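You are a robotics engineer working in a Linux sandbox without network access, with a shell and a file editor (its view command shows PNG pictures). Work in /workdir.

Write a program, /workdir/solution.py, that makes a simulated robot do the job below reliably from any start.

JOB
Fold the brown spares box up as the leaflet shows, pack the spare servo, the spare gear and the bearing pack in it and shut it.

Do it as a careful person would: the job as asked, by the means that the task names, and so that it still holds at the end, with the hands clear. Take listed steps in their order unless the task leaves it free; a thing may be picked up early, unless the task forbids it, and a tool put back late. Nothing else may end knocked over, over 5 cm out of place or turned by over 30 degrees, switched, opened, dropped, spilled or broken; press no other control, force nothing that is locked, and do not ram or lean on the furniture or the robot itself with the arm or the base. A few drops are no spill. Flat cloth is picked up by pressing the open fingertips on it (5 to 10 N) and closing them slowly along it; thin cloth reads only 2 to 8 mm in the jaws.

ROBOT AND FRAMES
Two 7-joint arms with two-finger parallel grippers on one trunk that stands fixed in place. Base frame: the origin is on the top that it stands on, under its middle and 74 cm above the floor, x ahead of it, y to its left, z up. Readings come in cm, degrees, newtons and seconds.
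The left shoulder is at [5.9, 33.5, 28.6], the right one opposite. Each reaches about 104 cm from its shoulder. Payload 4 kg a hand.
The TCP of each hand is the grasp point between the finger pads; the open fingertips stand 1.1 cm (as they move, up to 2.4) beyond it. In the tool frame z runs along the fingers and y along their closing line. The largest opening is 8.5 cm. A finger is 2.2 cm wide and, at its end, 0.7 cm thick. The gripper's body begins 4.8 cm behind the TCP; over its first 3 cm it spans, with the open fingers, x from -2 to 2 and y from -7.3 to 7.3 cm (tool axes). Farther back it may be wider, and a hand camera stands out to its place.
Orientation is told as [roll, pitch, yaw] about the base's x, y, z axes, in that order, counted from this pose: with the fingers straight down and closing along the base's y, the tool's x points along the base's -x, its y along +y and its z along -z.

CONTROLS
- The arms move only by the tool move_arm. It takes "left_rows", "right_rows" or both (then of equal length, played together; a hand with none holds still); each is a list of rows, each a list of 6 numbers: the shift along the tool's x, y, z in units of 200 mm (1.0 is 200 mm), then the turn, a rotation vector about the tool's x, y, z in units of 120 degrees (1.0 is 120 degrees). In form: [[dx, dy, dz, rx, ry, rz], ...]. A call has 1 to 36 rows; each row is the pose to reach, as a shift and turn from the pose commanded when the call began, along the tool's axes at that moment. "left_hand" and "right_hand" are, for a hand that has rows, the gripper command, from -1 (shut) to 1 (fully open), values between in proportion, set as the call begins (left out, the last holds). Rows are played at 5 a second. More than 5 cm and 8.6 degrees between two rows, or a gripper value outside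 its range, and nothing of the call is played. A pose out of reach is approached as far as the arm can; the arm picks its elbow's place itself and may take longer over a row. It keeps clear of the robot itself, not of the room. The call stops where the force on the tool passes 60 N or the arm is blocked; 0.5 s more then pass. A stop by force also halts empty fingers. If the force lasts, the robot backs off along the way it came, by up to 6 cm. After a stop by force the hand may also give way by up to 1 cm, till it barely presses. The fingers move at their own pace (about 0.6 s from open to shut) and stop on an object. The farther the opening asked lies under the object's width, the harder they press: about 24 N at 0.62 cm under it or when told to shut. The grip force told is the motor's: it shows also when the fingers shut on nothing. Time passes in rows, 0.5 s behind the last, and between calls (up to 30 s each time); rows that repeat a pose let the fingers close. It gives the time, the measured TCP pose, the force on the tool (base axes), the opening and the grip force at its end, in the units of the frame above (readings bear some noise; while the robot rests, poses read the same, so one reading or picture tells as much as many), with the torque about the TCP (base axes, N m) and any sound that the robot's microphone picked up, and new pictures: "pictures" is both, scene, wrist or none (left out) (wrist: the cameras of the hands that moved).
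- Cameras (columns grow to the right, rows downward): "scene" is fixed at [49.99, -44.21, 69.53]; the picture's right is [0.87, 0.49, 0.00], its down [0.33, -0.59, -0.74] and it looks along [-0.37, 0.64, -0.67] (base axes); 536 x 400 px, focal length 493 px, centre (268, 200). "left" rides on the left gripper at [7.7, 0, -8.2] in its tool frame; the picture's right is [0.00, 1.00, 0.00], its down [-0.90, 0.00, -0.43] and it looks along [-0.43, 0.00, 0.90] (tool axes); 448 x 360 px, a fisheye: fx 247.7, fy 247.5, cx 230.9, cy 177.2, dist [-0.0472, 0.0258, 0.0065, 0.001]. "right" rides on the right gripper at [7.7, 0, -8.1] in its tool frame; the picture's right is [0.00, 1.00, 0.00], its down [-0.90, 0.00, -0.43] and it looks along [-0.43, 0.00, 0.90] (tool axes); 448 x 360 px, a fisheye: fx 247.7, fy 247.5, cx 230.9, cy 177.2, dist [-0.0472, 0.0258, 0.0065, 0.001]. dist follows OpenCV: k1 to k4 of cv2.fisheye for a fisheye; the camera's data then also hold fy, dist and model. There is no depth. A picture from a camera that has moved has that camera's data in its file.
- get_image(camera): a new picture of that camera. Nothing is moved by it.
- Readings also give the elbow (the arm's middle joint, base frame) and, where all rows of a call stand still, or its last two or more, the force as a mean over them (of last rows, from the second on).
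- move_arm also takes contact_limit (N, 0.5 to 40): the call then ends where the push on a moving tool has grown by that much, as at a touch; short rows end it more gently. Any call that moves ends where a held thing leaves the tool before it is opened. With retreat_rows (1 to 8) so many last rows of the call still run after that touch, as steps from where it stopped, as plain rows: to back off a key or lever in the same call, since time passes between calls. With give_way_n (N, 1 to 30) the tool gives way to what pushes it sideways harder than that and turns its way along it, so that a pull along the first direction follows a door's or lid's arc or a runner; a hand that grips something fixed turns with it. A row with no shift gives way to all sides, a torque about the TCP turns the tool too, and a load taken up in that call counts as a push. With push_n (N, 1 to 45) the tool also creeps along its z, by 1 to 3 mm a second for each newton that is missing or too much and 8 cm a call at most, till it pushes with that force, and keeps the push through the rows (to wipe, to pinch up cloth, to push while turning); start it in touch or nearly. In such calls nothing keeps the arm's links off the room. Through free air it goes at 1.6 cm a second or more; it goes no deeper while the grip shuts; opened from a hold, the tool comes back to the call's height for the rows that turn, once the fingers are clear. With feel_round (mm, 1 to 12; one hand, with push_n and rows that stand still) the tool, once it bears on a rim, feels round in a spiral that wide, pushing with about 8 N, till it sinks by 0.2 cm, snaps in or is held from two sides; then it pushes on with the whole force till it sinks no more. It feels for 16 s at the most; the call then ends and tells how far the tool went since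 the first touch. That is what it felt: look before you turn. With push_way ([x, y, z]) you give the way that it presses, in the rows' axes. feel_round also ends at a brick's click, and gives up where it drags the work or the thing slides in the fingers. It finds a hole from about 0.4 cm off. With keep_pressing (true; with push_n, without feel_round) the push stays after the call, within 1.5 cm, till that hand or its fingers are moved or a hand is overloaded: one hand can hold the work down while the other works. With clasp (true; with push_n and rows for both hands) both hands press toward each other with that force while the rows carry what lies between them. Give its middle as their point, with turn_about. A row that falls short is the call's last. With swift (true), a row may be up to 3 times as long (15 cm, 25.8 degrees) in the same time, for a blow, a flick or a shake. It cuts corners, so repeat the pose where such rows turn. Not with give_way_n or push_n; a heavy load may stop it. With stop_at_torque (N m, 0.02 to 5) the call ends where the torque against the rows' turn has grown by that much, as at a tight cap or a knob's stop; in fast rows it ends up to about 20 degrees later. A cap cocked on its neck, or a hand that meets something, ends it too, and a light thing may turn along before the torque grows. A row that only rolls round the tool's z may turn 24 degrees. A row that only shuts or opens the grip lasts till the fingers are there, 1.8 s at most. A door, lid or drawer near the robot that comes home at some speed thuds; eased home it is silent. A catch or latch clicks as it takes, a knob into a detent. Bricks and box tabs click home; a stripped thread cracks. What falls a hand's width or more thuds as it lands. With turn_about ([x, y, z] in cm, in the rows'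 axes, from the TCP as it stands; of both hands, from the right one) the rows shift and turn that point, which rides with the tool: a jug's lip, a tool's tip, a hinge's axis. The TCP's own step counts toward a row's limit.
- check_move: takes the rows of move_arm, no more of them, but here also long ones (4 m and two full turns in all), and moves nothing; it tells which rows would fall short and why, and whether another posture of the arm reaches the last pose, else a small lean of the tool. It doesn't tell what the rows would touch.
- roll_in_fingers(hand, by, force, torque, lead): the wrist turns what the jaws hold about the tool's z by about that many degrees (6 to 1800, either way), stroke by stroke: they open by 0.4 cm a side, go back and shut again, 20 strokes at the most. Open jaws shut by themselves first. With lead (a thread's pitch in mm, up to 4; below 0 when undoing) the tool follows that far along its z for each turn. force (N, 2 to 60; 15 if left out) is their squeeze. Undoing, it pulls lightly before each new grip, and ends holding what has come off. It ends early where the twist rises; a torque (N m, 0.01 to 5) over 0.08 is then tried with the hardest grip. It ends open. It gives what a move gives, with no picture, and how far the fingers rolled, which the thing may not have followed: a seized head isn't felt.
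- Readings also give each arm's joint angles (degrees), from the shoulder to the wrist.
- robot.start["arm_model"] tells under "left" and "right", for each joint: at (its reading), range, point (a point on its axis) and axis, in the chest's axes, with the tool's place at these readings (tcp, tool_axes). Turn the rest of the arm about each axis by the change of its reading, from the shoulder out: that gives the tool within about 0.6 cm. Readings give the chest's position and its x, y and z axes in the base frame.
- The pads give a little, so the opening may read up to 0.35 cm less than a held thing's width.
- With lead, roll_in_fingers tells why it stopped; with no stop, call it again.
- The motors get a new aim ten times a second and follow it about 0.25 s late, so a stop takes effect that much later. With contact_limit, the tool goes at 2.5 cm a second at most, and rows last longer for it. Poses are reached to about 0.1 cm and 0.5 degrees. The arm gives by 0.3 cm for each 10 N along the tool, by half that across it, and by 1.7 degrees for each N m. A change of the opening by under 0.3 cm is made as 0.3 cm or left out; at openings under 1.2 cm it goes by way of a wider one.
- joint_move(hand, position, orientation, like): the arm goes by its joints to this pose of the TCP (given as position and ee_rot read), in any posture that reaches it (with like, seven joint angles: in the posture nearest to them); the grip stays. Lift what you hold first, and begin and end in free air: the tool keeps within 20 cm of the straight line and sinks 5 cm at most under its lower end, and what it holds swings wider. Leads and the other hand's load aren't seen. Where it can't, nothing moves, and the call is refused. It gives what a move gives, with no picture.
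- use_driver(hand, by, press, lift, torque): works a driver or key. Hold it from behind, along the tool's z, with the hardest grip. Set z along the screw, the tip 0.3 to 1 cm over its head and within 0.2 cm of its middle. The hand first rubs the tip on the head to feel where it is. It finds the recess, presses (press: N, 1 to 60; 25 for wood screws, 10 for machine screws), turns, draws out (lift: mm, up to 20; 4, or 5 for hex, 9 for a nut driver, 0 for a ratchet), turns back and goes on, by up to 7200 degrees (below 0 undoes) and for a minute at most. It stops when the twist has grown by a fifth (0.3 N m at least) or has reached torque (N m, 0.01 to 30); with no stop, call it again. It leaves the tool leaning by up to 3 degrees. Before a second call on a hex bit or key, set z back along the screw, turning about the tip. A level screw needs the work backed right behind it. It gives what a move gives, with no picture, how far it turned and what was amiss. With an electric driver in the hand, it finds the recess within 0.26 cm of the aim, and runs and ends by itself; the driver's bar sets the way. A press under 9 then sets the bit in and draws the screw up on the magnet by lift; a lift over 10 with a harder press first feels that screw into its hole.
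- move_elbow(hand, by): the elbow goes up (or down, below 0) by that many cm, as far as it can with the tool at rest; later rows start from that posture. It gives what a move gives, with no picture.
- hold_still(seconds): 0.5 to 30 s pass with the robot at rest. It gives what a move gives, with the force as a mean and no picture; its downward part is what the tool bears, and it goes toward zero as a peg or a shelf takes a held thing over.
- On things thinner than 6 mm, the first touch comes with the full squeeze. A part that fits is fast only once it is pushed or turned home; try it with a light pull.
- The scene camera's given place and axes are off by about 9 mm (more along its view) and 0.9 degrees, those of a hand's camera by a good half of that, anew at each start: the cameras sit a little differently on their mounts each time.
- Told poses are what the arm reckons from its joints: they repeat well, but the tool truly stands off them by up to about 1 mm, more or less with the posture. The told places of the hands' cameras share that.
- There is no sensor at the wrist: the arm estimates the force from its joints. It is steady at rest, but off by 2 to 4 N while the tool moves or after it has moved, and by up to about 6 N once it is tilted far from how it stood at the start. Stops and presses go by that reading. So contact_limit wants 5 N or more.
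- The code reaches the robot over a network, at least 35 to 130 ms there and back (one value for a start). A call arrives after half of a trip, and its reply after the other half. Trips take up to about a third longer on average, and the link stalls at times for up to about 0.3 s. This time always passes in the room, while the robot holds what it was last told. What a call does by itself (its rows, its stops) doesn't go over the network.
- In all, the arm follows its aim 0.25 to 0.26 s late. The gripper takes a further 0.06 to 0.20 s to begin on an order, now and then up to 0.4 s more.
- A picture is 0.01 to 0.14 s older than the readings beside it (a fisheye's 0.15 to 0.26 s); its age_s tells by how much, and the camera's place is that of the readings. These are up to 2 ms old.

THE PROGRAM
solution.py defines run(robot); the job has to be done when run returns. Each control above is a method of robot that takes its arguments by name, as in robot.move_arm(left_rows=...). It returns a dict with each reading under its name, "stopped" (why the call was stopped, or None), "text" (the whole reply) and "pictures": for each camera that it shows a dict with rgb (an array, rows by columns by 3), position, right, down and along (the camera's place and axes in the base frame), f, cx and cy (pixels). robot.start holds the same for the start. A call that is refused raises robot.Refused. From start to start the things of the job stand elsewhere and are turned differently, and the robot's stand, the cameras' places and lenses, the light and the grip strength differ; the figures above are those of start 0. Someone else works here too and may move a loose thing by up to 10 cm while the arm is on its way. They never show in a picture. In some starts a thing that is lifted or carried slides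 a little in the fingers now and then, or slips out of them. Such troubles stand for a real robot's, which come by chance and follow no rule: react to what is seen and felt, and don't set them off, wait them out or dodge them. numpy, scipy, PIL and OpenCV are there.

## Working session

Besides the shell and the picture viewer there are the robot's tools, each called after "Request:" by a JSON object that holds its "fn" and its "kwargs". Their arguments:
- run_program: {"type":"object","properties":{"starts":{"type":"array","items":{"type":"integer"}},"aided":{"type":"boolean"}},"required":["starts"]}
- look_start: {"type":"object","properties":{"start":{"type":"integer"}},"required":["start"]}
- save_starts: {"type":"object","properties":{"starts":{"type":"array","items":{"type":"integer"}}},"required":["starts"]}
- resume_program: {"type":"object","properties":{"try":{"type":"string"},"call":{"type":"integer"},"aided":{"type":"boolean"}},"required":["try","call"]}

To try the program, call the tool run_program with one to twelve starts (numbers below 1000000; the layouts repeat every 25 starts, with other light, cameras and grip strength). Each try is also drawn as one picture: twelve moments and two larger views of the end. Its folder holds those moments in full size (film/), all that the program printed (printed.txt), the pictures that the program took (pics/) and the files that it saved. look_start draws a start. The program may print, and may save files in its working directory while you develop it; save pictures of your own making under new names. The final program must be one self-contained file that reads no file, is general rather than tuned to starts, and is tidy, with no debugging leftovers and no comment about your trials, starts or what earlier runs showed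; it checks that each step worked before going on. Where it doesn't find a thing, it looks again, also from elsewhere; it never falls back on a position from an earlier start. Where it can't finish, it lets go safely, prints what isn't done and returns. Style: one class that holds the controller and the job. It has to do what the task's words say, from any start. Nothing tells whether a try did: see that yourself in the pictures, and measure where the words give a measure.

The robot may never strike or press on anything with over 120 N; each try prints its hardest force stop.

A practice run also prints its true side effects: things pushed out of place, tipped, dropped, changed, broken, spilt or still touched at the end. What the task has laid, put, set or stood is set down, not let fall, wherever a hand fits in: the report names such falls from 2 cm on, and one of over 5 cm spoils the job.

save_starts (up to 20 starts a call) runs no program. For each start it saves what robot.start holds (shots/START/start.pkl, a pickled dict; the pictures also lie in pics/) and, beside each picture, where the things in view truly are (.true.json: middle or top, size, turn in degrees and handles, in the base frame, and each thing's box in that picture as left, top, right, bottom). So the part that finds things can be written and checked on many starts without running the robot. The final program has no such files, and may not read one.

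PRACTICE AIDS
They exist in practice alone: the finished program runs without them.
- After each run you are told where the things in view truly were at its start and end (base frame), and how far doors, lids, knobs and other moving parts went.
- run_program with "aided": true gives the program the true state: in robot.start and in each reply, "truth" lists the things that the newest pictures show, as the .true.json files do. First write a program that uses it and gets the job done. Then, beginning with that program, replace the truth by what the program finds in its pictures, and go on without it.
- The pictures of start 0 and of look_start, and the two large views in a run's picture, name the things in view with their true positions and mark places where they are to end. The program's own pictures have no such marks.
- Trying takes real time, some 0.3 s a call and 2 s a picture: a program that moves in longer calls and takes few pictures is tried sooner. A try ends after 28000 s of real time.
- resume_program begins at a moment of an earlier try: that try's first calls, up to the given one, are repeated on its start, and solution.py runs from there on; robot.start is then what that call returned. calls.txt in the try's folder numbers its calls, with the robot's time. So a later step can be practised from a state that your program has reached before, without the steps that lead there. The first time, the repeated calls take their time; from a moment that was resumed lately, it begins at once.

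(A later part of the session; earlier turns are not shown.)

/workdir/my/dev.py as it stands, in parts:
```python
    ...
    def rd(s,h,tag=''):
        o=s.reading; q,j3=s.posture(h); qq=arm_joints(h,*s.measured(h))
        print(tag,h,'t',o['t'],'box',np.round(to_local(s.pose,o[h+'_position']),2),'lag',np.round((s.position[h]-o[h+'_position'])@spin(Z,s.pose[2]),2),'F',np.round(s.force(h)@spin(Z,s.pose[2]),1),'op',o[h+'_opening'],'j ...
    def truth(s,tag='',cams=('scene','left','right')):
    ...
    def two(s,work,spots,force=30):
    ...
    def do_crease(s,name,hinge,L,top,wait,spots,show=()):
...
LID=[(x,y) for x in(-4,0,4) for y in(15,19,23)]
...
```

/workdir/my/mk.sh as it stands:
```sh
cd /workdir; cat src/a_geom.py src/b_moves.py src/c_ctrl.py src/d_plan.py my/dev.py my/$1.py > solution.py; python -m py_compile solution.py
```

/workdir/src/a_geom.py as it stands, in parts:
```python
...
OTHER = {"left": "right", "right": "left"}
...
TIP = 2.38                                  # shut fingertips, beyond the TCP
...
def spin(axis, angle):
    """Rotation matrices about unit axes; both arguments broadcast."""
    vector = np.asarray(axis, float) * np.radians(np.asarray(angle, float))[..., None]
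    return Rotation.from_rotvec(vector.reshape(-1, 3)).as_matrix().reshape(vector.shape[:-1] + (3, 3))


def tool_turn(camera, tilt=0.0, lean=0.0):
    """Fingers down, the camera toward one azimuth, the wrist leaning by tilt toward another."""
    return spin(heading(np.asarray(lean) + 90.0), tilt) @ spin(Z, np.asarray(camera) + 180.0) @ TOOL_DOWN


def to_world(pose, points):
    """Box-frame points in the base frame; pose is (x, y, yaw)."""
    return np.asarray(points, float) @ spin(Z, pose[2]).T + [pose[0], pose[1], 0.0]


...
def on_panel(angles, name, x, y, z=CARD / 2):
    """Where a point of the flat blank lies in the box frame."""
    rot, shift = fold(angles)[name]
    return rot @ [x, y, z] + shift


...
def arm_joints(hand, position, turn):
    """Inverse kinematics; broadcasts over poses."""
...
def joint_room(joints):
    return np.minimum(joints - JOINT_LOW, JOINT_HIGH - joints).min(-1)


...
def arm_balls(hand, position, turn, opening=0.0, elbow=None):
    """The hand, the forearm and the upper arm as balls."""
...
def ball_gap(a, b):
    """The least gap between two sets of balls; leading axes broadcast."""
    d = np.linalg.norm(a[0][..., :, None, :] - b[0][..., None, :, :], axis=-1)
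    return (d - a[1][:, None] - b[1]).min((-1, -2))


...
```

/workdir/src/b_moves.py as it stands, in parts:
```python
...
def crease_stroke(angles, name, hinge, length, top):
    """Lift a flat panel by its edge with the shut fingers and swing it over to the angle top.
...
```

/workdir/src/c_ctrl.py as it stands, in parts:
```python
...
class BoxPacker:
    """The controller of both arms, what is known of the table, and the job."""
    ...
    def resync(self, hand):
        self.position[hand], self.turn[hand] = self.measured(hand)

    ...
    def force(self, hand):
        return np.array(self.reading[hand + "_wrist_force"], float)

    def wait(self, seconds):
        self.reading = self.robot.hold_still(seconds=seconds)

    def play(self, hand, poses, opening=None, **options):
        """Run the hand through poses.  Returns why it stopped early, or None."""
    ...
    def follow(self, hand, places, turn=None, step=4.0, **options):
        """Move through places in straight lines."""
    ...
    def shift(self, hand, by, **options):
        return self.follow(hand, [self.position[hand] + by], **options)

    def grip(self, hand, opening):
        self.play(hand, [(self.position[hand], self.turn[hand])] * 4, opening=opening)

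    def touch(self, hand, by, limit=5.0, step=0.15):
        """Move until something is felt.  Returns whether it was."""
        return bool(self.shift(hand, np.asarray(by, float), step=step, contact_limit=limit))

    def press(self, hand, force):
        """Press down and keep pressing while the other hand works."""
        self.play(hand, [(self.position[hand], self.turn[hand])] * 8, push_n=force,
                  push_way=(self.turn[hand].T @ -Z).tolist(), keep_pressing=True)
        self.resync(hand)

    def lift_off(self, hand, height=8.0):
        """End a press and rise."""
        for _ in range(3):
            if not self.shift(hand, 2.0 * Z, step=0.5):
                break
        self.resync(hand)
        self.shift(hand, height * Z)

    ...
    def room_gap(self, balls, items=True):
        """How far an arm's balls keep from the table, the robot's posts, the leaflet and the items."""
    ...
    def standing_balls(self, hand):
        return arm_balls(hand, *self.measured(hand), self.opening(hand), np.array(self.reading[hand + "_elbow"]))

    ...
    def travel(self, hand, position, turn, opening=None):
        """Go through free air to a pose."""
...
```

Request:
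{"fn": "resume_program", "kwargs": {"try": "runs/028_start22", "call": 223, "aided": true}}

```text
start 22: the program ran to its end; ended at 392 s after 38 calls; force stops 0; side effects: spares box is still touched; picture: runs/029_start22/film.png
truly, at the start (base frame, cm): brown spares box middle [25.5, -21.3, 0.2], turned 12.0 degrees; spare servo middle [25.2, -60.3, 1.0], turned 97.0 degrees; brown spares box inside top [25.4, -21.1, 0.3], turned 12.0 degrees; spare gear middle [26.5, -52.2, 1.0], turned 30.0 degrees; bearing pack middle [26.1, 18.0, 1.1], turned -119.0 degrees; brown spares box inner wall middle [28.7, -36.5, 0.2], turned to 0.0 degrees (shut 90.0, open 0.0); brown spares box right front ear middle [39.4, -28.8, 0.2], turned to -0.0 degrees (shut 90.0, open 0.0); brown spares box wall top middle [28.1, -33.8, 0.2], turned to -0.0 degrees (shut 90.0, open 0.0); brown spares box front wall middle [27.5, -31.1, 0.2], turned to -0.0 degrees (shut 90.0, open 0.0); brown spares box right back ear middle [35.2, -9.0, 0.2], turned to 0.0 degrees (shut 90.0, open 0.0); brown spares box right lid wing middle [32.1, 0.5, 0.2], turned to 0.0 degrees (shut 90.0, open 0.0); brown spares box right side middle [37.3, -18.8, 0.2], turned to 0.0 degrees (shut 90.0, open 0.0); brown spares box left front ear middle [15.8, -33.8, 0.2], turned to -0.0 degrees (shut 90.0, open 0.0); brown spares box back wall middle [23.4, -11.4, 0.2], turned to -0.0 degrees (shut 90.0, open 0.0); brown spares box lid middle [21.4, -2.1, 0.2], turned to 0.0 degrees (shut 90.0, open 0.0)
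truly, at the end (base frame, cm): brown spares box middle [26.4, -7.3, 0.1], turned 9.0 degrees; spare servo middle [25.2, -60.3, 1.0], turned 97.0 degrees; brown spares box inside top [26.4, -7.1, 0.3], turned 9.0 degrees; spare gear middle [26.5, -52.2, 1.0], turned 30.0 degrees; bearing pack middle [25.2, 27.9, 1.1], turned -83.0 degrees; brown spares box back wall middle [24.9, 2.7, 0.2], turned to 0.5 degrees (shut 90.0, open 0.0); brown spares box right back ear middle [32.5, 1.5, 2.9], turned to 81.6 degrees (shut 90.0, open 0.0); brown spares box left back ear middle [17.9, -0.8, 2.9], turned to 80.5 degrees (shut 90.0, open 0.0); brown spares box inner wall middle [27.7, -15.4, 5.4], turned to 57.5 degrees (shut 90.0, open 0.0); brown spares box right side middle [36.3, -5.7, 2.5], turned to 81.5 degrees (shut 90.0, open 0.0); brown spares box wall top middle [28.1, -17.7, 4.3], turned to 51.5 degrees (shut 90.0, open 0.0); brown spares box left side middle [16.5, -8.8, 2.5], turned to 81.2 degrees (shut 90.0, open 0.0); brown spares box front wall middle [27.8, -16.3, 2.0], turned to 51.5 degrees (shut 90.0, open 0.0); brown spares box right front ear middle [34.7, -13.8, 3.0], turned to 81.8 degrees (shut 90.0, open 0.0); brown spares box left front ear middle [20.5, -16.0, 3.0], turned to 82.4 degrees (shut 90.0, open 0.0); brown spares box lid middle [23.4, 12.1, 0.2], turned to -0.6 degrees (shut 90.0, open 0.0)
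truly, parts that move: brown spares box inner wall turns from 90 (shut) to 0 (open) degrees: 0 at the start, -2.9 to 101.1 on the way, 57.5 at the end; brown spares box right front ear turns from 90 (shut) to 0 (open) degrees: -0 at the start, -0 to 110.4 on the way, 81.8 at the end; brown spares box wall top turns from 90 (shut) to 0 (open) degrees: -0 at the start, -0 to 97.1 on the way, 51.5 at the end; brown spares box front wall turns from 90 (shut) to 0 (open) degrees: -0 at the start, -0 to 92.6 on the way, 51.5 at the end; brown spares box right back ear turns from 90 (shut) to 0 (open) degrees: 0 at the start, 0 to 81.7 on the way, 81.6 at the end; brown spares box right lid wing turns from 90 (shut) to 0 (open) degrees: 0 at the start, 0 to 0.4 on the way, 0.4 at the end; brown spares box right side turns from 90 (shut) to 0 (open) degrees: 0 at the start, 0 to 90 on the way, 81.5 at the end; brown spares box left front ear turns from 90 (shut) to 0 (open) degrees: -0 at the start, -0 to 112.3 on the way, 82.4 at the end
 TRUE [25.8 -6.   7. ] 0 {'front wall': 88.0, 'inner wall': 45.0, 'left front ear': 89.5, 'left side': 89.7, 'right back ear': 81.7, 'right front ear': 89.5, 'right side': 89.7, 'wall top': 94.7}
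(-3.5, 1.3) right t 372.1 box [ 0.56 -3.45  3.64] lag [-0.07 -0.05 -0.01] F [ 1.  -0.6  3.4] op 0.0 j3 -1.1 dq 1
 TRUE [25.8 -6.   7. ] 0 {'inner wall': 50.1, 'left back ear': 80.6, 'wall top': 97.1}
(-3.4, 0.7) right t 373.6 box [ 0.56 -3.35  2.98] lag [-0.06 -0.05  0.05] F [0.  0.9 0.6] op 0.0 j3 -1.3 dq 1
 TRUE [25.8 -6.   7. ] 0 {}
(-4.2, 0.6) right t 375.2 box [ 0.54 -4.05  2.71] lag [-0.05 -0.15  0.22] F [ 0.5  6.7 -1.3] op 0.0 j3 -1.6 dq 2
 TRUE [25.8 -6.1  7. ] 0 {'inner wall': 58.6}
(-4.7, 0.8) right t 376.7 box [ 0.58 -4.36  2.95] lag [-0.09 -0.34  0.18] F [0.5 9.  0. ] op 0.0 j3 -1.6 dq 2
 TRUE [25.9 -6.2  7. ] 0 {'inner wall': 62.5}
(-5.2, 1.0) right t 378.2 box [ 0.57 -4.69  3.32] lag [-0.08 -0.51  0.01] F [-0.4 14.1 -1.3] op 0.0 j3 -1.7 dq 2
 TRUE [26.  -6.5  7. ] 0 {}
(-5.7, 1.2) right t 379.8 box [ 0.65 -4.88  3.56] lag [-0.16 -0.82 -0.03] F [ 0.4 18.9 -1.4] op 0.0 j3 -1.9 dq 2
 TRUE [26.1 -6.9  8. ] 0 {'inner wall': 64.5, 'wall top': 95.1}
(-6.1, 1.3) right t 381.5 box [ 0.67 -5.21  3.78] lag [-0.18 -0.89 -0.15] F [-0.8 22.3  1.7] op 0.0 j3 -1.9 dq 2
 TRUE [26.3 -7.1  8. ] 0 {'inner wall': 81.2, 'wall top': 83.9}
(-6.5, 1.3) right t 383.0 box [ 0.61 -5.46  3.89] lag [-0.11 -1.05 -0.26] F [-0.9 24.3  3.5] op 0.0 j3 -1.8 dq 2
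 TRUE [26.3 -7.3  9. ] 0 {'inner wall': 93.5, 'wall top': 76.1}
(-6.7, 1.0) right t 384.2 box [ 0.61 -5.44  3.85] lag [-0.11 -1.28 -0.52] F [-3.8 28.8 12.1] op 0.0 j3 -2.0 dq 2
 TRUE [26.4 -7.3  9. ] 0 {'inner wall': 96.8, 'wall top': 74.3}
(-6.7, 0.6) right t 385.5 box [ 0.55 -5.47  3.73] lag [-0.06 -1.24 -0.8 ] F [-3.8 27.2 19.3] op 0.0 j3 -1.8 dq 2
 TRUE [26.4 -7.4  9. ] 0 {'inner wall': 98.2}
released TRUE [26.4 -7.3  9. ] 0 {'front wall': 51.5, 'inner wall': 57.5, 'left front ear': 82.4, 'left side': 81.2, 'right front ear': 81.8, 'right side': 81.5, 'wall top': 51.5}
```

```bash
cd /workdir && grep -n "383.0" runs/029_start22/calls.txt; cat > my/e19.py <<'E'
def run(robot):
    b=BoxPacker(robot); b.truth(); h='right'
    u=spin(Z,b.pose[2]); b.rd(h)
    b.shift(h,u@[0,-1.0 if b.angles['wall top']>60 else -0.4,0],step=0.2)
    for i in range(9):
        b.shift(h,u@[0,-0.45,0],step=0.15); b.rd(h,i); b.truth(cams=('scene',h))
        if np.linalg.norm(b.force(h))>44: break
    b.wait(3); b.truth(cams=('scene',h)); b.resync(h); b.shift(h,u@[0,3,0],step=0.5); b.shift(h,8*Z); b.truth('released')
E
sh my/mk.sh e19
```

```text
248:248 383.0 s move_arm
249:249 383.0 s get_image
```

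Request:
{"fn": "resume_program", "kwargs": {"try": "runs/025_start22", "call": 207, "aided": true}}

```text
start 22: the program ran to its end; ended at 393 s after 39 calls; force stops 0; side effects: spares box is still touched; picture: runs/030_start22/film.png
truly, at the start (base frame, cm): brown spares box middle [25.5, -21.3, 0.2], turned 12.0 degrees; spare servo middle [25.2, -60.3, 1.0], turned 97.0 degrees; brown spares box inside top [25.4, -21.1, 0.3], turned 12.0 degrees; spare gear middle [26.5, -52.2, 1.0], turned 30.0 degrees; bearing pack middle [26.1, 18.0, 1.1], turned -119.0 degrees; brown spares box inner wall middle [28.7, -36.5, 0.2], turned to 0.0 degrees (shut 90.0, open 0.0); brown spares box right front ear middle [39.4, -28.8, 0.2], turned to -0.0 degrees (shut 90.0, open 0.0); brown spares box wall top middle [28.1, -33.8, 0.2], turned to -0.0 degrees (shut 90.0, open 0.0); brown spares box front wall middle [27.5, -31.1, 0.2], turned to -0.0 degrees (shut 90.0, open 0.0); brown spares box right back ear middle [35.2, -9.0, 0.2], turned to 0.0 degrees (shut 90.0, open 0.0); brown spares box right lid wing middle [32.1, 0.5, 0.2], turned to 0.0 degrees (shut 90.0, open 0.0); brown spares box right side middle [37.3, -18.8, 0.2], turned to 0.0 degrees (shut 90.0, open 0.0); brown spares box left front ear middle [15.8, -33.8, 0.2], turned to -0.0 degrees (shut 90.0, open 0.0); brown spares box back wall middle [23.4, -11.4, 0.2], turned to -0.0 degrees (shut 90.0, open 0.0); brown spares box lid middle [21.4, -2.1, 0.2], turned to 0.0 degrees (shut 90.0, open 0.0)
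truly, at the end (base frame, cm): brown spares box middle [26.8, -9.5, 0.1], turned 8.0 degrees; spare servo middle [25.2, -60.3, 1.0], turned 97.0 degrees; brown spares box inside top [26.8, -9.3, 0.3], turned 8.0 degrees; spare gear middle [26.5, -52.2, 1.0], turned 30.0 degrees; bearing pack middle [25.2, 27.9, 1.1], turned -83.0 degrees; brown spares box back wall middle [25.4, 0.5, 0.2], turned to 0.5 degrees (shut 90.0, open 0.0); brown spares box right back ear middle [33.1, -0.8, 2.9], turned to 81.6 degrees (shut 90.0, open 0.0); brown spares box inner wall middle [28.0, -17.9, 5.6], turned to 71.4 degrees (shut 90.0, open 0.0); brown spares box left back ear middle [18.3, -2.9, 3.0], turned to 80.5 degrees (shut 90.0, open 0.0); brown spares box wall top middle [28.3, -20.0, 4.3], turned to 33.2 degrees (shut 90.0, open 0.0); brown spares box front wall middle [28.1, -18.6, 2.1], turned to 52.2 degrees (shut 90.0, open 0.0); brown spares box right front ear middle [35.0, -16.2, 3.0], turned to 81.3 degrees (shut 90.0, open 0.0); brown spares box right side middle [36.7, -8.1, 2.5], turned to 80.7 degrees (shut 90.0, open 0.0); brown spares box left front ear middle [20.7, -18.2, 3.1], turned to 81.7 degrees (shut 90.0, open 0.0); brown spares box left side middle [16.8, -10.9, 2.5], turned to 79.2 degrees (shut 90.0, open 0.0); brown spares box lid middle [24.1, 9.9, 0.2], turned to -0.5 degrees (shut 90.0, open 0.0)
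truly, parts that move: brown spares box inner wall turns from 90 (shut) to 0 (open) degrees: 0 at the start, 0 to 121.8 on the way, 71.4 at the end; brown spares box right front ear turns from 90 (shut) to 0 (open) degrees: -0 at the start, -0 to 89.9 on the way, 81.3 at the end; brown spares box wall top turns from 90 (shut) to 0 (open) degrees: -0 at the start, -0 to 59.7 on the way, 33.2 at the end; brown spares box front wall turns from 90 (shut) to 0 (open) degrees: -0 at the start, -0 to 90.6 on the way, 52.2 at the end; brown spares box right back ear turns from 90 (shut) to 0 (open) degrees: 0 at the start, 0 to 81.7 on the way, 81.6 at the end; brown spares box right lid wing turns from 90 (shut) to 0 (open) degrees: 0 at the start, 0 to 0.4 on the way, 0.4 at the end; brown spares box right side turns from 90 (shut) to 0 (open) degrees: 0 at the start, 0 to 87.9 on the way, 80.7 at the end; brown spares box left front ear turns from 90 (shut) to 0 (open) degrees: -0 at the start, -0 to 81.7 on the way, 81.7 at the end
 TRUE [26.  -6.4  8. ] 0 {'front wall': 90.6, 'inner wall': 121.7, 'left back ear': 80.5, 'left side': 87.6, 'right back ear': 81.7, 'right front ear': 89.9, 'right side': 87.6, 'wall top': 54.9}
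 right t 371.2 box [ 0.59 -5.7   3.81] lag [0. 0. 0.] F [0.2 8.6 2.5] op 0.0 j3 -1.5 dq 1
0 right t 374.0 box [ 0.69 -6.11  3.84] lag [-0.09 -0.43 -0.03] F [-1.  17.   0.9] op 0.0 j3 -1.4 dq 1
 TRUE [26.2 -6.7  8. ] 0 {'wall top': 56.0}
1 right t 375.4 box [ 0.57 -5.97  3.83] lag [-0.14 -0.7  -0.02] F [ 1.6 23.2 -1.5] op 0.0 j3 -1.3 dq 1
 TRUE [26.3 -6.9  8. ] 0 {}
2 right t 376.9 box [ 0.54 -6.09  3.9 ] lag [-0.17 -0.82 -0.09] F [-0.2 26.6  0.8] op 0.0 j3 -1.3 dq 1
 TRUE [26.4 -7.2  8. ] 0 {}
3 right t 378.4 box [ 0.53 -6.09  3.89] lag [-0.22 -0.96 -0.08] F [-1.2 30.6  1.3] op 0.0 j3 -1.2 dq 1
 TRUE [26.4 -7.5  8. ] 0 {}
4 right t 379.8 box [ 0.59 -6.17  3.88] lag [-0.24 -1.03 -0.07] F [-0.1 29.9  0.7] op 0.0 j3 -1.1 dq 1
 TRUE [26.5 -7.9  7. ] 0 {}
5 right t 381.3 box [ 0.68 -6.24  3.89] lag [-0.25 -1.   -0.08] F [-1.2 31.6  0.7] op 0.0 j3 -1.0 dq 1
 TRUE [26.6 -8.4  7. ] 0 {}
6 right t 382.8 box [ 0.69 -6.13  3.98] lag [-0.29 -1.05 -0.17] F [-0.3 30.6  1.8] op 0.0 j3 -1.0 dq 1
 TRUE [26.7 -8.7  8. ] 0 {'wall top': 58.7}
7 right t 384.2 box [ 0.57 -6.29  3.96] lag [-0.35 -1.03 -0.15] F [ 0.3 32.4  4.2] op 0.0 j3 -0.9 dq 1
 TRUE [26.8 -9.1  8. ] 0 {}
8 right t 385.7 box [ 0.55 -6.41  3.99] lag [-0.38 -0.95 -0.18] F [ 1.2 31.   4.9] op 0.0 j3 -0.8 dq 1
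 TRUE [26.8 -9.7  8. ] 0 {}
 TRUE [26.8 -9.7  8. ] 0 {}
released TRUE [26.8 -9.5  8. ] 0 {'front wall': 52.2, 'inner wall': 71.4, 'left front ear': 81.7, 'left side': 79.2, 'right front ear': 81.3, 'right side': 80.7, 'wall top': 33.2}
```

```bash
cd /workdir && grep -n "385.7" runs/030_start22/calls.txt; cat > my/e20.py <<'E'
def run(robot):
    b=BoxPacker(robot); b.truth(); h='right'
    u=spin(Z,b.pose[2]); b.rd(h)
    b.shift(h,u@[0,-0.8,0],step=0.2)
    for i in range(7):
        b.shift(h,u@[0,0,-0.3],step=0.1); b.rd(h,i); b.truth(cams=('scene',h))
        if np.linalg.norm(b.force(h))>48: break
    b.wait(3); b.truth(cams=('scene',h)); b.resync(h); b.shift(h,u@[0,3,0],step=0.5); b.shift(h,8*Z); b.truth('released')
E
sh my/mk.sh e20
```

```text
236:236 385.7 s move_arm
```

Request:
{"fn": "resume_program", "kwargs": {"try": "runs/030_start22", "call": 236, "aided": true}}

```text
start 22: the program ran to its end; ended at 401 s after 30 calls; force stops 1, the hardest at 60 N; side effects: spares box is still touched; picture: runs/031_start22/film.png
truly, at the start (base frame, cm): brown spares box middle [25.5, -21.3, 0.2], turned 12.0 degrees; spare servo middle [25.2, -60.3, 1.0], turned 97.0 degrees; brown spares box inside top [25.4, -21.1, 0.3], turned 12.0 degrees; spare gear middle [26.5, -52.2, 1.0], turned 30.0 degrees; bearing pack middle [26.1, 18.0, 1.1], turned -119.0 degrees; brown spares box inner wall middle [28.7, -36.5, 0.2], turned to 0.0 degrees (shut 90.0, open 0.0); brown spares box right front ear middle [39.4, -28.8, 0.2], turned to -0.0 degrees (shut 90.0, open 0.0); brown spares box wall top middle [28.1, -33.8, 0.2], turned to -0.0 degrees (shut 90.0, open 0.0); brown spares box front wall middle [27.5, -31.1, 0.2], turned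 to -0.0 degrees (shut 90.0, open 0.0); brown spares box right back ear middle [35.2, -9.0, 0.2], turned to 0.0 degrees (shut 90.0, open 0.0); brown spares box right lid wing middle [32.1, 0.5, 0.2], turned to 0.0 degrees (shut 90.0, open 0.0); brown spares box right side middle [37.3, -18.8, 0.2], turned to 0.0 degrees (shut 90.0, open 0.0); brown spares box left front ear middle [15.8, -33.8, 0.2], turned to -0.0 degrees (shut 90.0, open 0.0); brown spares box back wall middle [23.4, -11.4, 0.2], turned to -0.0 degrees (shut 90.0, open 0.0); brown spares box lid middle [21.4, -2.1, 0.2], turned to 0.0 degrees (shut 90.0, open 0.0)
truly, at the end (base frame, cm): brown spares box middle [26.9, -10.4, 0.2], turned 8.0 degrees; spare servo middle [25.2, -60.3, 1.0], turned 97.0 degrees; brown spares box inside top [26.9, -10.3, 0.3], turned 8.0 degrees; spare gear middle [26.5, -52.2, 1.0], turned 30.0 degrees; bearing pack middle [25.2, 27.9, 1.1], turned -83.0 degrees; brown spares box back wall middle [25.5, -0.4, 0.2], turned to 0.0 degrees (shut 90.0, open 0.0); brown spares box wall top middle [28.0, -17.7, 4.9], turned to 93.0 degrees (shut 90.0, open 0.0); brown spares box right back ear middle [32.8, -1.8, 2.6], turned to 81.6 degrees (shut 90.0, open 0.0); brown spares box left back ear middle [18.9, -3.7, 2.6], turned to 80.5 degrees (shut 90.0, open 0.0); brown spares box inner wall middle [27.9, -17.3, 2.6], turned to 86.2 degrees (shut 90.0, open 0.0); brown spares box front wall middle [28.0, -18.0, 2.6], turned to 89.4 degrees (shut 90.0, open 0.0); brown spares box right front ear middle [34.6, -16.7, 2.6], turned to 89.6 degrees (shut 90.0, open 0.0); brown spares box right side middle [36.5, -9.1, 2.6], turned to 89.8 degrees (shut 90.0, open 0.0);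 brown spares box lid middle [24.2, 9.0, 0.2], turned to -0.0 degrees (shut 90.0, open 0.0); brown spares box left side middle [17.4, -11.8, 2.6], turned to 89.8 degrees (shut 90.0, open 0.0); brown spares box right lid wing middle [35.1, 10.9, 0.2], turned to 0.4 degrees (shut 90.0, open 0.0)
truly, parts that move: brown spares box inner wall turns from 90 (shut) to 0 (open) degrees: 0 at the start, 0 to 121.8 on the way, 86.2 at the end; brown spares box right front ear turns from 90 (shut) to 0 (open) degrees: -0 at the start, -0 to 89.9 on the way, 89.6 at the end; brown spares box wall top turns from 90 (shut) to 0 (open) degrees: -0 at the start, -0 to 93 on the way, 93 at the end; brown spares box front wall turns from 90 (shut) to 0 (open) degrees: -0 at the start, -0 to 90.6 on the way, 89.4 at the end; brown spares box right back ear turns from 90 (shut) to 0 (open) degrees: 0 at the start, 0 to 81.7 on the way, 81.6 at the end; brown spares box right lid wing turns from 90 (shut) to 0 (open) degrees: 0 at the start, 0 to 0.4 on the way, 0.4 at the end; brown spares box right side turns from 90 (shut) to 0 (open) degrees: 0 at the start, 0 to 89.8 on the way, 89.8 at the end; brown spares box left front ear turns from 90 (shut) to 0 (open) degrees: -0 at the start, -0 to -0 on the way, -0 at the end
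 TRUE [26.8 -9.7  8. ] 0 {'front wall': 90.5, 'inner wall': 120.0, 'left back ear': 80.5, 'left side': 87.9, 'right back ear': 81.6, 'right front ear': 89.9, 'right side': 87.9, 'wall top': 59.4}
 right t 385.7 box [ 0.63 -5.8   3.98] lag [0. 0. 0.] F [ 1.2 31.   4.9] op 0.0 j3 -0.8 dq 1
0 right t 388.6 box [ 0.68 -6.55  3.97] lag [-0.05 -0.06 -0.29] F [ 2.1 32.8 14.1] op 0.0 j3 -0.6 dq 1
 TRUE [ 27.  -10.4   8. ] 0 {'wall top': 60.2}
1 right t 389.9 box [ 0.58 -5.84  3.95] lag [-0.06 -0.04 -0.57] F [ 0.6 32.7 21.1] op 0.0 j3 -0.5 dq 1
 TRUE [ 27.  -10.4   8. ] 0 {'inner wall': 117.5, 'wall top': 62.1}
2 right t 391.2 box [ 0.55 -5.84  3.94] lag [-0.02 -0.04 -0.86] F [ 0.3 32.3 25.9] op 0.0 j3 -0.4 dq 1
 TRUE [ 27.  -10.4   8. ] 0 {'inner wall': 114.5, 'wall top': 65.3}
3 right t 392.4 box [ 0.59 -5.87  3.84] lag [-0.06 -0.01 -1.06] F [-0.9 31.9 32.7] op 0.0 j3 -0.3 dq 0
 TRUE [ 27.  -10.4   8. ] 0 {'inner wall': 108.9, 'wall top': 71.2}
SOUND ['heard: click, click']
4 right t 393.7 box [ 0.56 -5.86  3.73] lag [-0.03 -0.03 -1.25] F [-1.7 31.4 35.3] op 0.0 j3 -0.1 dq 0
 TRUE [ 27.  -10.4   8. ] 0 {'inner wall': 99.5, 'wall top': 81.0}
5 right t 395.0 box [ 0.57 -5.87  3.68] lag [-0.04 -0.02 -1.5 ] F [-3.  31.1 43.5] op 0.0 j3 0.0 dq 0
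 TRUE [ 27.  -10.4   8. ] 0 {'inner wall': 96.6, 'wall top': 83.9}
 TRUE [ 27.  -10.4   8. ] 0 {'inner wall': 89.9, 'wall top': 90.7}
STOP right stopped in row 5 (right hand): the force on the tool passed its limit at 60 N (the readings are from after the stop); the commanded pose is now the measured one
released TRUE [ 26.9 -10.4   8. ] 0 {'inner wall': 86.2, 'wall top': 93.0}
```

```bash
cd /workdir && tail -3 runs/031_start22/calls.txt; cat > my/e21.py <<'E'
def run(robot):
    b=BoxPacker(robot); b.angles={'left front ear':90,'right front ear':90}; b.truth()
    b.lift_off('left'); b.shift('right',8*Z); b.truth()
    for name,hinge,L in(('right lid wing',(9.2,21),4.05),('left lid wing',(-9.2,21),4.05),('lid flap',(0,26.79),3.91)):
        h,P,u=b.do_crease(name,hinge,L,140,0,LID+[(0,10)])
        b.wait(15); b.follow(h,P[:11:-1]); b.shift(h,1.5*u); b.shift(h,5*Z); b.lift_off(OTHER[h]); b.truth('released')
E
sh my/mk.sh e21
```

```text
264 401.3 s get_image
265 401.4 s get_image
266 401.4 s get_image
```

Request:
{"fn": "resume_program", "kwargs": {"try": "runs/031_start22", "call": 266, "aided": true}}

```text
start 22: the program ran to its end; ended at 567 s after 72 calls; force stops 1, the hardest at 60 N; side effects: none; picture: runs/032_start22/film.png
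truly, at the start (base frame, cm): brown spares box middle [25.5, -21.3, 0.2], turned 12.0 degrees; spare servo middle [25.2, -60.3, 1.0], turned 97.0 degrees; brown spares box inside top [25.4, -21.1, 0.3], turned 12.0 degrees; spare gear middle [26.5, -52.2, 1.0], turned 30.0 degrees; bearing pack middle [26.1, 18.0, 1.1], turned -119.0 degrees; brown spares box inner wall middle [28.7, -36.5, 0.2], turned to 0.0 degrees (shut 90.0, open 0.0); brown spares box right front ear middle [39.4, -28.8, 0.2], turned to -0.0 degrees (shut 90.0, open 0.0); brown spares box wall top middle [28.1, -33.8, 0.2], turned to -0.0 degrees (shut 90.0, open 0.0); brown spares box front wall middle [27.5, -31.1, 0.2], turned to -0.0 degrees (shut 90.0, open 0.0); brown spares box right back ear middle [35.2, -9.0, 0.2], turned to 0.0 degrees (shut 90.0, open 0.0); brown spares box right lid wing middle [32.1, 0.5, 0.2], turned to 0.0 degrees (shut 90.0, open 0.0); brown spares box right side middle [37.3, -18.8, 0.2], turned to 0.0 degrees (shut 90.0, open 0.0); brown spares box left front ear middle [15.8, -33.8, 0.2], turned to -0.0 degrees (shut 90.0, open 0.0); brown spares box back wall middle [23.4, -11.4, 0.2], turned to -0.0 degrees (shut 90.0, open 0.0); brown spares box lid middle [21.4, -2.1, 0.2], turned to 0.0 degrees (shut 90.0, open 0.0)
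truly, at the end (base frame, cm): brown spares box middle [27.3, -10.5, 0.2], turned 9.0 degrees; spare servo middle [25.2, -60.3, 1.0], turned 97.0 degrees; brown spares box inside top [27.3, -10.3, 0.3], turned 9.0 degrees; spare gear middle [26.5, -52.2, 1.0], turned 30.0 degrees; bearing pack middle [25.2, 27.9, 1.1], turned -83.0 degrees; brown spares box lid flap middle [22.8, 16.3, 2.1], turned to 78.4 degrees (shut 90.0, open 0.0); brown spares box right back ear middle [32.9, -1.8, 2.6], turned to 81.5 degrees (shut 90.0, open 0.0); brown spares box back wall middle [25.6, -0.6, 0.2], turned to -0.0 degrees (shut 90.0, open 0.0); brown spares box left back ear middle [19.1, -4.0, 2.6], turned to 80.3 degrees (shut 90.0, open 0.0); brown spares box lid middle [24.1, 8.8, 0.2], turned to 0.0 degrees (shut 90.0, open 0.0); brown spares box right side middle [36.8, -8.9, 2.6], turned to 89.5 degrees (shut 90.0, open 0.0); brown spares box right lid wing middle [33.3, 10.7, 2.0], turned to 82.2 degrees (shut 90.0, open 0.0); brown spares box left side middle [17.7, -12.1, 2.6], turned to 89.5 degrees (shut 90.0, open 0.0); brown spares box left lid wing middle [14.7, 7.6, 2.0], turned to 81.0 degrees (shut 90.0, open 0.0); brown spares box wall top middle [28.5, -17.8, 4.9], turned to 92.7 degrees (shut 90.0, open 0.0); brown spares box inner wall middle [28.4, -17.4, 2.6], turned to 86.5 degrees (shut 90.0, open 0.0)
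truly, parts that move: brown spares box inner wall turns from 90 (shut) to 0 (open) degrees: 0 at the start, 0 to 120 on the way, 86.5 at the end; brown spares box right front ear turns from 90 (shut) to 0 (open) degrees: -0 at the start, -0 to 89.9 on the way, 89.6 at the end; brown spares box wall top turns from 90 (shut) to 0 (open) degrees: -0 at the start, -0 to 93 on the way, 92.7 at the end; brown spares box front wall turns from 90 (shut) to 0 (open) degrees: -0 at the start, -0 to 90.5 on the way, 89.4 at the end; brown spares box right back ear turns from 90 (shut) to 0 (open) degrees: 0 at the start, 0 to 81.6 on the way, 81.5 at the end; brown spares box right lid wing turns from 90 (shut) to 0 (open) degrees: 0 at the start, 0 to 138.1 on the way, 82.2 at the end; brown spares box right side turns from 90 (shut) to 0 (open) degrees: 0 at the start, 0 to 89.8 on the way, 89.5 at the end; brown spares box left front ear turns from 90 (shut) to 0 (open) degrees: -0 at the start, -0 to -0 on the way, -0 at the end
 TRUE [ 26.9 -10.4   8. ] 0 {'front wall': 89.4, 'inner wall': 86.2, 'left back ear': 80.5, 'left side': 89.8, 'right back ear': 81.6, 'right side': 89.8, 'wall top': 93.0}
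 TRUE [ 26.9 -10.4   8. ] 0 {}
plan 1.5 left [ 1. -0.  0.] [ 0.  0. -1.] hold [-4.8 15.   2.9] [-0.47  0.87 -0.17] [ 0.34 -0.   -0.94]
hold right t 426.0 box [-4.78 15.02  2.65] lag [0. 0. 0.] F [-2.7 -9.5 33.9] op 0.0 j3 -26.2 dq 19
edge left t 434.3 box [14.27 20.95  2.45] lag [0. 0. 0.] F [ 0.4  0.8 -0.2] op 0.0 j3 -8.8 dq 13
corr [-0.08 -0.01  0.01]
140 left t 440.6 box [ 8.12 20.88  4.71] lag [-0.13  0.12 -0.09] F [1.5 0.2 4.9] op 0.0 j3 -8.4 dq 11
 TRUE [ 26.9 -10.4   8. ] 0 {'right lid wing': 137.3}
released TRUE [ 26.9 -10.4   8. ] 0 {'right lid wing': 82.3}
plan 9.8 right [-1. -0. -0.] [ 0.   -0.21 -0.98] hold [ 5.  24.   2.9] [ 0.91 -0.09 -0.41] [-0.41 -0.41 -0.82]
hold left t 472.9 box [ 4.99 23.96  2.66] lag [0. 0. 0.] F [-1.2  1.7 34.9] op 0.0 j3 -28.4 dq 29
edge right t 481.7 box [-14.27  21.59   2.36] lag [0. 0. 0.] F [ 1.2 -1.  -0.9] op 0.0 j3 -51.1 dq 45
corr [ 0.07  0.01 -0.07]
140 right t 488.0 box [-8.08 21.47  4.76] lag [ 0.1   0.02 -0.15] F [-0.7 -1.5  3.7] op 0.0 j3 -51.9 dq 42
 TRUE [ 27.  -10.4   8. ] 0 {'left lid wing': 136.0}
released TRUE [ 27.  -10.4   8. ] 0 {'left lid wing': 81.0}
plan 10.5 left [ 0.  1. -0.] [-0.41  0.   -0.91] hold [0.6 9.4 2.9] [ 0.97  0.03 -0.24] [-0.24  0.24 -0.94]
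hold right t 527.9 box [0.57 9.41 2.72] lag [0. 0. 0.] F [-5.8 -6.1 35. ] op 0.0 j3 -22.9 dq 29
edge left t 536.6 box [ 1.   31.86  2.39] lag [0. 0. 0.] F [-0.2  1.2  1.2] op 0.0 j3 5.9 dq 6
corr [-0.01  0.06 -0.08]
140 left t 542.9 box [ 0.98 25.89  4.61] lag [-0.01 -0.07 -0.13] F [-0.9  2.4  5.7] op 0.0 j3 5.9 dq 5
 TRUE [ 27.3 -10.6   9. ] 0 {'lid flap': 131.0}
released TRUE [ 27.3 -10.5   9. ] 0 {'lid flap': 78.4}
```

```bash
cd /workdir && tail -1 runs/032_start22/calls.txt; cat > my/e22.py <<'E'
def run(robot):
    b=BoxPacker(robot); b.angles={'left front ear':90,'right front ear':90,'front wall':90,'wall top':90,'inner wall':90}; b.truth()
    h,P,R=b.two(crease_stroke(b.angles,'lid flap',(0,26.79),3.91,140),LID+[(0,10)],35)
    W=lambda y,z:to_world(b.pose,[0,y,z])-R[:,2]*2.38
    b.travel(h,W(30,7),R,opening=0); b.follow(h,[W(30,2.8),W(27.5,2.8),W(25.8,2.4)],step=0.5); b.rd(h); b.truth(cams=('scene',h))
    for y,z in((25.2,2.0),(25,1.7),(24.8,1.4),(24.7,1.1),(24.6,0.8)):
        b.follow(h,[W(y,z)],step=0.2); b.rd(h,z); b.truth(cams=('scene',h))
        if b.force(h)[2]>25: break
    for t in (15,30,60):
        q=b.position[h].copy(); b.wait(min(t,30)); 
        if t>30: b.wait(30)
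        b.follow(h,[W(25.8,2.6),W(28,3),W(30,3)],step=0.5); b.truth('released',cams=('scene',h)); b.wait(20); b.truth('later',cams=('scene',h))
        if t<60: b.follow(h,[W(27.5,2.8),W(25.8,2.4),q],step=0.5)
    b.shift(h,8*Z); b.lift_off(OTHER[h]); b.truth()
E
sh my/mk.sh e22
```

```text
338 567.4 s get_image
```

Request:
{"fn": "resume_program", "kwargs": {"try": "runs/032_start22", "call": 338, "aided": true}}

```text
start 22: the program ran to its end; ended at 775 s after 56 calls; force stops 0; side effects: none; picture: runs/033_start22/film.png
truly, at the start (base frame, cm): brown spares box middle [25.5, -21.3, 0.2], turned 12.0 degrees; spare servo middle [25.2, -60.3, 1.0], turned 97.0 degrees; brown spares box inside top [25.4, -21.1, 0.3], turned 12.0 degrees; spare gear middle [26.5, -52.2, 1.0], turned 30.0 degrees; bearing pack middle [26.1, 18.0, 1.1], turned -119.0 degrees; brown spares box inner wall middle [28.7, -36.5, 0.2], turned to 0.0 degrees (shut 90.0, open 0.0); brown spares box right front ear middle [39.4, -28.8, 0.2], turned to -0.0 degrees (shut 90.0, open 0.0); brown spares box wall top middle [28.1, -33.8, 0.2], turned to -0.0 degrees (shut 90.0, open 0.0); brown spares box front wall middle [27.5, -31.1, 0.2], turned to -0.0 degrees (shut 90.0, open 0.0); brown spares box right back ear middle [35.2, -9.0, 0.2], turned to 0.0 degrees (shut 90.0, open 0.0); brown spares box right lid wing middle [32.1, 0.5, 0.2], turned to 0.0 degrees (shut 90.0, open 0.0); brown spares box right side middle [37.3, -18.8, 0.2], turned to 0.0 degrees (shut 90.0, open 0.0); brown spares box left front ear middle [15.8, -33.8, 0.2], turned to -0.0 degrees (shut 90.0, open 0.0); brown spares box back wall middle [23.4, -11.4, 0.2], turned to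 -0.0 degrees (shut 90.0, open 0.0); brown spares box lid middle [21.4, -2.1, 0.2], turned to 0.0 degrees (shut 90.0, open 0.0)
truly, at the end (base frame, cm): brown spares box middle [27.4, -10.4, 0.2], turned 10.0 degrees; spare servo middle [25.2, -60.3, 1.0], turned 97.0 degrees; brown spares box inside top [27.4, -10.3, 0.3], turned 10.0 degrees; spare gear middle [26.5, -52.2, 1.0], turned 30.0 degrees; bearing pack middle [25.2, 27.9, 1.1], turned -83.0 degrees; brown spares box right back ear middle [33.1, -1.6, 2.6], turned to 81.3 degrees (shut 90.0, open 0.0); brown spares box back wall middle [25.8, -0.5, 0.2], turned to 0.0 degrees (shut 90.0, open 0.0); brown spares box left back ear middle [19.2, -3.9, 2.6], turned to 80.2 degrees (shut 90.0, open 0.0); brown spares box lid flap middle [23.0, 15.5, 2.1], turned to 103.6 degrees (shut 90.0, open 0.0); brown spares box lid middle [24.2, 8.9, 0.2], turned to -0.0 degrees (shut 90.0, open 0.0); brown spares box right side middle [37.0, -8.8, 2.6], turned to 89.4 degrees (shut 90.0, open 0.0); brown spares box left side middle [17.9, -12.0, 2.6], turned to 89.4 degrees (shut 90.0, open 0.0); brown spares box right lid wing middle [33.4, 10.8, 2.0], turned to 82.0 degrees (shut 90.0, open 0.0); brown spares box left lid wing middle [14.7, 7.6, 2.0], turned to 80.8 degrees (shut 90.0, open 0.0); brown spares box wall top middle [28.7, -17.7, 4.9], turned to 92.1 degrees (shut 90.0, open 0.0); brown spares box inner wall middle [28.6, -17.3, 2.6], turned to 87.0 degrees (shut 90.0, open 0.0)
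truly, parts that move: brown spares box inner wall turns from 90 (shut) to 0 (open) degrees: 0 at the start, 0 to 87 on the way, 87 at the end; brown spares box right front ear turns from 90 (shut) to 0 (open) degrees: -0 at the start, -0 to 89.6 on the way, 89.6 at the end; brown spares box wall top turns from 90 (shut) to 0 (open) degrees: -0 at the start, -0 to 93 on the way, 92.1 at the end; brown spares box front wall turns from 90 (shut) to 0 (open) degrees: -0 at the start, -0 to 89.4 on the way, 89.4 at the end; brown spares box right back ear turns from 90 (shut) to 0 (open) degrees: 0 at the start, 0 to 81.6 on the way, 81.3 at the end; brown spares box right lid wing turns from 90 (shut) to 0 (open) degrees: 0 at the start, 0 to 138.1 on the way, 82 at the end; brown spares box right side turns from 90 (shut) to 0 (open) degrees: 0 at the start, 0 to 89.8 on the way, 89.4 at the end; brown spares box left front ear turns from 90 (shut) to 0 (open) degrees: -0 at the start, -0 to -0 on the way, -0 at the end
 TRUE [ 27.3 -10.5   9. ] 0 {'inner wall': 86.5, 'left back ear': 80.3, 'left lid wing': 81.0, 'left side': 89.5, 'lid flap': 78.4, 'right back ear': 81.5, 'right lid wing': 82.2, 'right side': 89.5, 'wall top': 92.7}
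plan 10.3 left [ 0.  1. -0.] [-0.41  0.   -0.91] hold [0.6 9.4 2.9] [ 0.97  0.03 -0.24] [-0.24  0.24 -0.94]
hold right t 574.0 box [0.63 9.42 2.72] lag [0. 0. 0.] F [-6.2 -6.1 36.7] op 0.0 j3 -22.5 dq 28
 left t 578.9 box [ 0.93 25.87  4.6 ] lag [ 0.04 -0.07 -0.03] F [-0.1  4.4  1.9] op 0.0 j3 6.7 dq 6
 TRUE [ 27.3 -10.5   9. ] 0 {'lid flap': 135.4}
2.0 left t 580.4 box [ 0.89 25.26  4.21] lag [ 0.08 -0.06 -0.04] F [-0.6  3.   2.2] op 0.0 j3 6.3 dq 5
 TRUE [ 27.3 -10.5   9. ] 0 {'lid flap': 148.3}
1.7 left t 581.5 box [ 0.93 25.01  3.97] lag [ 0.03 -0.01 -0.1 ] F [-1.6  3.   2.3] op 0.0 j3 6.1 dq 5
 TRUE [ 27.3 -10.5   9. ] 0 {'lid flap': 154.3}
1.4 left t 582.5 box [ 0.93 24.85  3.63] lag [ 0.04 -0.05 -0.06] F [-1.9  1.7  3.5] op 0.0 j3 5.9 dq 5
 TRUE [ 27.3 -10.5   9. ] 0 {'lid flap': 160.7}
1.1 left t 583.6 box [ 0.98 24.72  3.38] lag [-0.01 -0.02 -0.11] F [-2.7  1.1  3.4] op 0.0 j3 5.8 dq 5
 TRUE [ 27.3 -10.5   9. ] 0 {'lid flap': 166.2}
0.8 left t 584.7 box [ 1.02 24.6   3.07] lag [-0.05 -0.   -0.1 ] F [-1.   1.7  3.6] op 0.0 j3 5.6 dq 5
 TRUE [ 27.3 -10.5   9. ] 0 {'lid flap': 171.5}
released TRUE [ 27.3 -10.5   9. ] 0 {'lid flap': 103.6}
later TRUE [ 27.3 -10.5   9. ] 0 {}
released TRUE [ 27.4 -10.4  10. ] 0 {}
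later TRUE [ 27.4 -10.4  10. ] 0 {}
released TRUE [ 27.5 -10.4  10. ] 0 {}
later TRUE [ 27.5 -10.4  10. ] 0 {}
 TRUE [ 27.4 -10.4  10. ] 0 {}
```

```bash
cd /workdir && tail -1 runs/033_start22/calls.txt; cat >> my/dev.py <<'E'
def best_turn(b,h,tips,cands,avoid=True,opening=0):
    """cands: list of lists of box-frame turns (one per tip)"""
    best=None; u=spin(Z,b.pose[2])
    for k,c in enumerate(cands):
        R=u@np.broadcast_to(c,(len(tips),3,3)); p=to_world(b.pose,tips)-R[:,:,2]*TIP
        q=arm_joints(h,p,R); j=joint_room(q).min(); B=arm_balls(h,p,R,opening)
        g=min(b.room_gap(B).min(), ball_gap(B,b.standing_balls(OTHER[h])).min() if avoid else 9)
        sc=min(j,15)/3+min(g,4)-2*(np.abs(q[:,5]).max()/90)**2*0.5
        if best is None or sc>best[0]: best=(sc,j,g,k,p,R)
    print('best',h,np.round(best[:4],1)); return best[4:]
E
cat > my/e23.py <<'E'
def run(robot):
    b=BoxPacker(robot); b.angles={'left front ear':90,'right front ear':90,'front wall':90,'wall top':90,'inner wall':90}; b.truth()
    A,B='left','right'; u=spin(Z,b.pose[2])
    p,R=best_turn(b,B,np.array([[0,-7.0,5.6]]),[tool_turn(c,25,l) for c in(-90,90,0,180) for l in(-90,-60,-30)],avoid=False)
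    b.travel(B,p[0]+4*Z,R[0],opening=0); b.touch(B,-5*Z); b.press(B,20); b.rd(B); b.truth()
    ts=np.arange(0,56,5.)
    tips=np.array([on_panel({'back wall':t,'lid flap':95},'lid flap',0,26.79+1.3) for t in ts])
    tilt=np.interp(ts,[0,55],[0,45])
    p,R=best_turn(b,A,tips,[spin(X,tilt)@tool_turn(c,t,0) for c in(0,180) for t in(0,12,24)],opening=0)
    b.travel(A,p[0]+6*Z,R[0],opening=4.5); b.follow(A,[p[0]]); b.grip(A,0); b.rd(A,'grip'); b.truth(cams=('scene',A))
    for k in(3,6,9,11):
        b.play(A,list(zip(p,R))[k-2 if k<11 else 10:k+1]); b.rd(A,ts[k]); b.truth(cams=('scene',A))
    b.wait(10); b.play(A,list(zip(p,R))[10:5:-1]); b.grip(A,3); b.resync(A); b.shift(A,-5*R[6][:,2]); b.truth('released')
E
sh my/mk.sh e23
```

```text
394 775.4 s get_image
```

Request:
{"fn": "resume_program", "kwargs": {"try": "runs/033_start22", "call": 394, "aided": true}}

```text
start 22: the program ran to its end; ended at 815 s after 33 calls; force stops 0; side effects: none; picture: runs/034_start22/film.png
truly, at the start (base frame, cm): brown spares box middle [25.5, -21.3, 0.2], turned 12.0 degrees; spare servo middle [25.2, -60.3, 1.0], turned 97.0 degrees; brown spares box inside top [25.4, -21.1, 0.3], turned 12.0 degrees; spare gear middle [26.5, -52.2, 1.0], turned 30.0 degrees; bearing pack middle [26.1, 18.0, 1.1], turned -119.0 degrees; brown spares box inner wall middle [28.7, -36.5, 0.2], turned to 0.0 degrees (shut 90.0, open 0.0); brown spares box right front ear middle [39.4, -28.8, 0.2], turned to -0.0 degrees (shut 90.0, open 0.0); brown spares box wall top middle [28.1, -33.8, 0.2], turned to -0.0 degrees (shut 90.0, open 0.0); brown spares box front wall middle [27.5, -31.1, 0.2], turned to -0.0 degrees (shut 90.0, open 0.0); brown spares box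 right back ear middle [35.2, -9.0, 0.2], turned to 0.0 degrees (shut 90.0, open 0.0); brown spares box right lid wing middle [32.1, 0.5, 0.2], turned to 0.0 degrees (shut 90.0, open 0.0); brown spares box right side middle [37.3, -18.8, 0.2], turned to 0.0 degrees (shut 90.0, open 0.0); brown spares box left front ear middle [15.8, -33.8, 0.2], turned to -0.0 degrees (shut 90.0, open 0.0); brown spares box back wall middle [23.4, -11.4, 0.2], turned to -0.0 degrees (shut 90.0, open 0.0); brown spares box lid middle [21.4, -2.1, 0.2], turned to 0.0 degrees (shut 90.0, open 0.0)
truly, at the end (base frame, cm): brown spares box middle [27.9, -12.1, 0.2], turned 10.0 degrees; spare servo middle [25.2, -60.3, 1.0], turned 97.0 degrees; brown spares box inside top [27.8, -11.9, 0.3], turned 10.0 degrees; spare gear middle [26.5, -52.2, 1.0], turned 30.0 degrees; bearing pack middle [25.2, 27.9, 1.1], turned -83.0 degrees; brown spares box wall top middle [29.1, -19.3, 4.9], turned to 92.1 degrees (shut 90.0, open 0.0); brown spares box inner wall middle [29.0, -18.9, 2.6], turned to 87.1 degrees (shut 90.0, open 0.0); brown spares box front wall middle [29.1, -19.6, 2.6], turned to 89.4 degrees (shut 90.0, open 0.0); brown spares box right front ear middle [35.7, -18.2, 2.6], turned to 89.6 degrees (shut 90.0, open 0.0); brown spares box right side middle [37.4, -10.5, 2.6], turned to 89.4 degrees (shut 90.0, open 0.0); brown spares box left side middle [18.3, -13.7, 2.6], turned to 89.4 degrees (shut 90.0, open 0.0); brown spares box right back ear middle [33.5, -3.3, 2.6], turned to 81.2 degrees (shut 90.0, open 0.0); brown spares box lid flap middle [23.5, 14.1, 2.1], turned to 96.3 degrees (shut 90.0, open 0.0); brown spares box left back ear middle [19.7, -5.5, 2.6],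 turned to 80.1 degrees (shut 90.0, open 0.0); brown spares box back wall middle [26.2, -2.1, 0.2], turned to -0.2 degrees (shut 90.0, open 0.0); brown spares box right lid wing middle [33.9, 9.2, 2.0], turned to 82.0 degrees (shut 90.0, open 0.0)
truly, parts that move: brown spares box inner wall turns from 90 (shut) to 0 (open) degrees: 0 at the start, 0 to 87.1 on the way, 87.1 at the end; brown spares box right front ear turns from 90 (shut) to 0 (open) degrees: -0 at the start, -0 to 90 on the way, 89.6 at the end; brown spares box wall top turns from 90 (shut) to 0 (open) degrees: -0 at the start, -0 to 92.7 on the way, 92.1 at the end; brown spares box front wall turns from 90 (shut) to 0 (open) degrees: -0 at the start, -0 to 89.8 on the way, 89.4 at the end; brown spares box right back ear turns from 90 (shut) to 0 (open) degrees: 0 at the start, 0 to 81.5 on the way, 81.2 at the end; brown spares box right lid wing turns from 90 (shut) to 0 (open) degrees: 0 at the start, 0 to 82.2 on the way, 82 at the end; brown spares box right side turns from 90 (shut) to 0 (open) degrees: 0 at the start, 0 to 89.5 on the way, 89.4 at the end; brown spares box left front ear turns from 90 (shut) to 0 (open) degrees: -0 at the start, -0 to 90 on the way, 89.6 at the end
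 TRUE [ 27.4 -10.4  10. ] 0 {'inner wall': 87.0, 'left back ear': 80.2, 'left lid wing': 80.8, 'left side': 89.4, 'lid flap': 103.6, 'right back ear': 81.3, 'right lid wing': 82.0, 'right side': 89.4, 'wall top': 92.1}
best right [ 9.  23.5  4.4  8. ]
 right t 786.5 box [ 0.82 -7.33  7.44] lag [0. 0. 0.] F [-1.5  0.4 21.9] op 0.0 j3 -19.5 dq 14
 TRUE [ 27.4 -10.4  10. ] 0 {}
best left [ 2.1  9.8 -0.5  2. ]
grip left t 794.3 box [ 0.92 26.74  3.59] lag [ 0.05 -0.06  0.03] F [-0.1 -0.7  1.8] op 0.29 j3 -12.0 dq 12
 TRUE [ 27.4 -10.4  10. ] 0 {'lid flap': 90.0}
15.0 left t 795.5 box [ 0.97 25.36  8.47] lag [ 0.   -0.13 -0.02] F [-0.2  3.2  0.5] op 0.29 j3 -5.6 dq 4
 TRUE [ 27.5 -10.4  10. ] 1 {'lid': 7.3, 'lid flap': 86.4}
30.0 left t 797.3 box [ 0.92 22.66 12.76] lag [-0.05 -0.07  0.  ] F [-1.2  1.2  0.8] op 0.29 j3 -3.2 dq 2
 TRUE [ 28.  -11.9  10. ] 14 {'lid': 2.4, 'lid flap': 96.1}
45.0 left t 798.6 box [ 0.67 20.45 16.24] lag [-0.03  0.01  0.02] F [0.2 2.1 2.7] op 0.29 j3 -1.7 dq 1
 TRUE [ 28.3 -13.9  10. ] 21 {'lid flap': 101.8}
55.0 left t 799.6 box [ 0.67 19.63 18.01] lag [ 0.02 -0.06  0.01] F [-0.3  1.7  1.4] op 0.29 j3 -0.6 dq 0
 TRUE [ 28.6 -15.5  10. ] 23 {'back wall': 3.5, 'lid': 3.4, 'lid flap': 104.9}
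released TRUE [ 27.9 -12.1  10. ] 0 {'back wall': -0.2, 'lid flap': 96.3}
```

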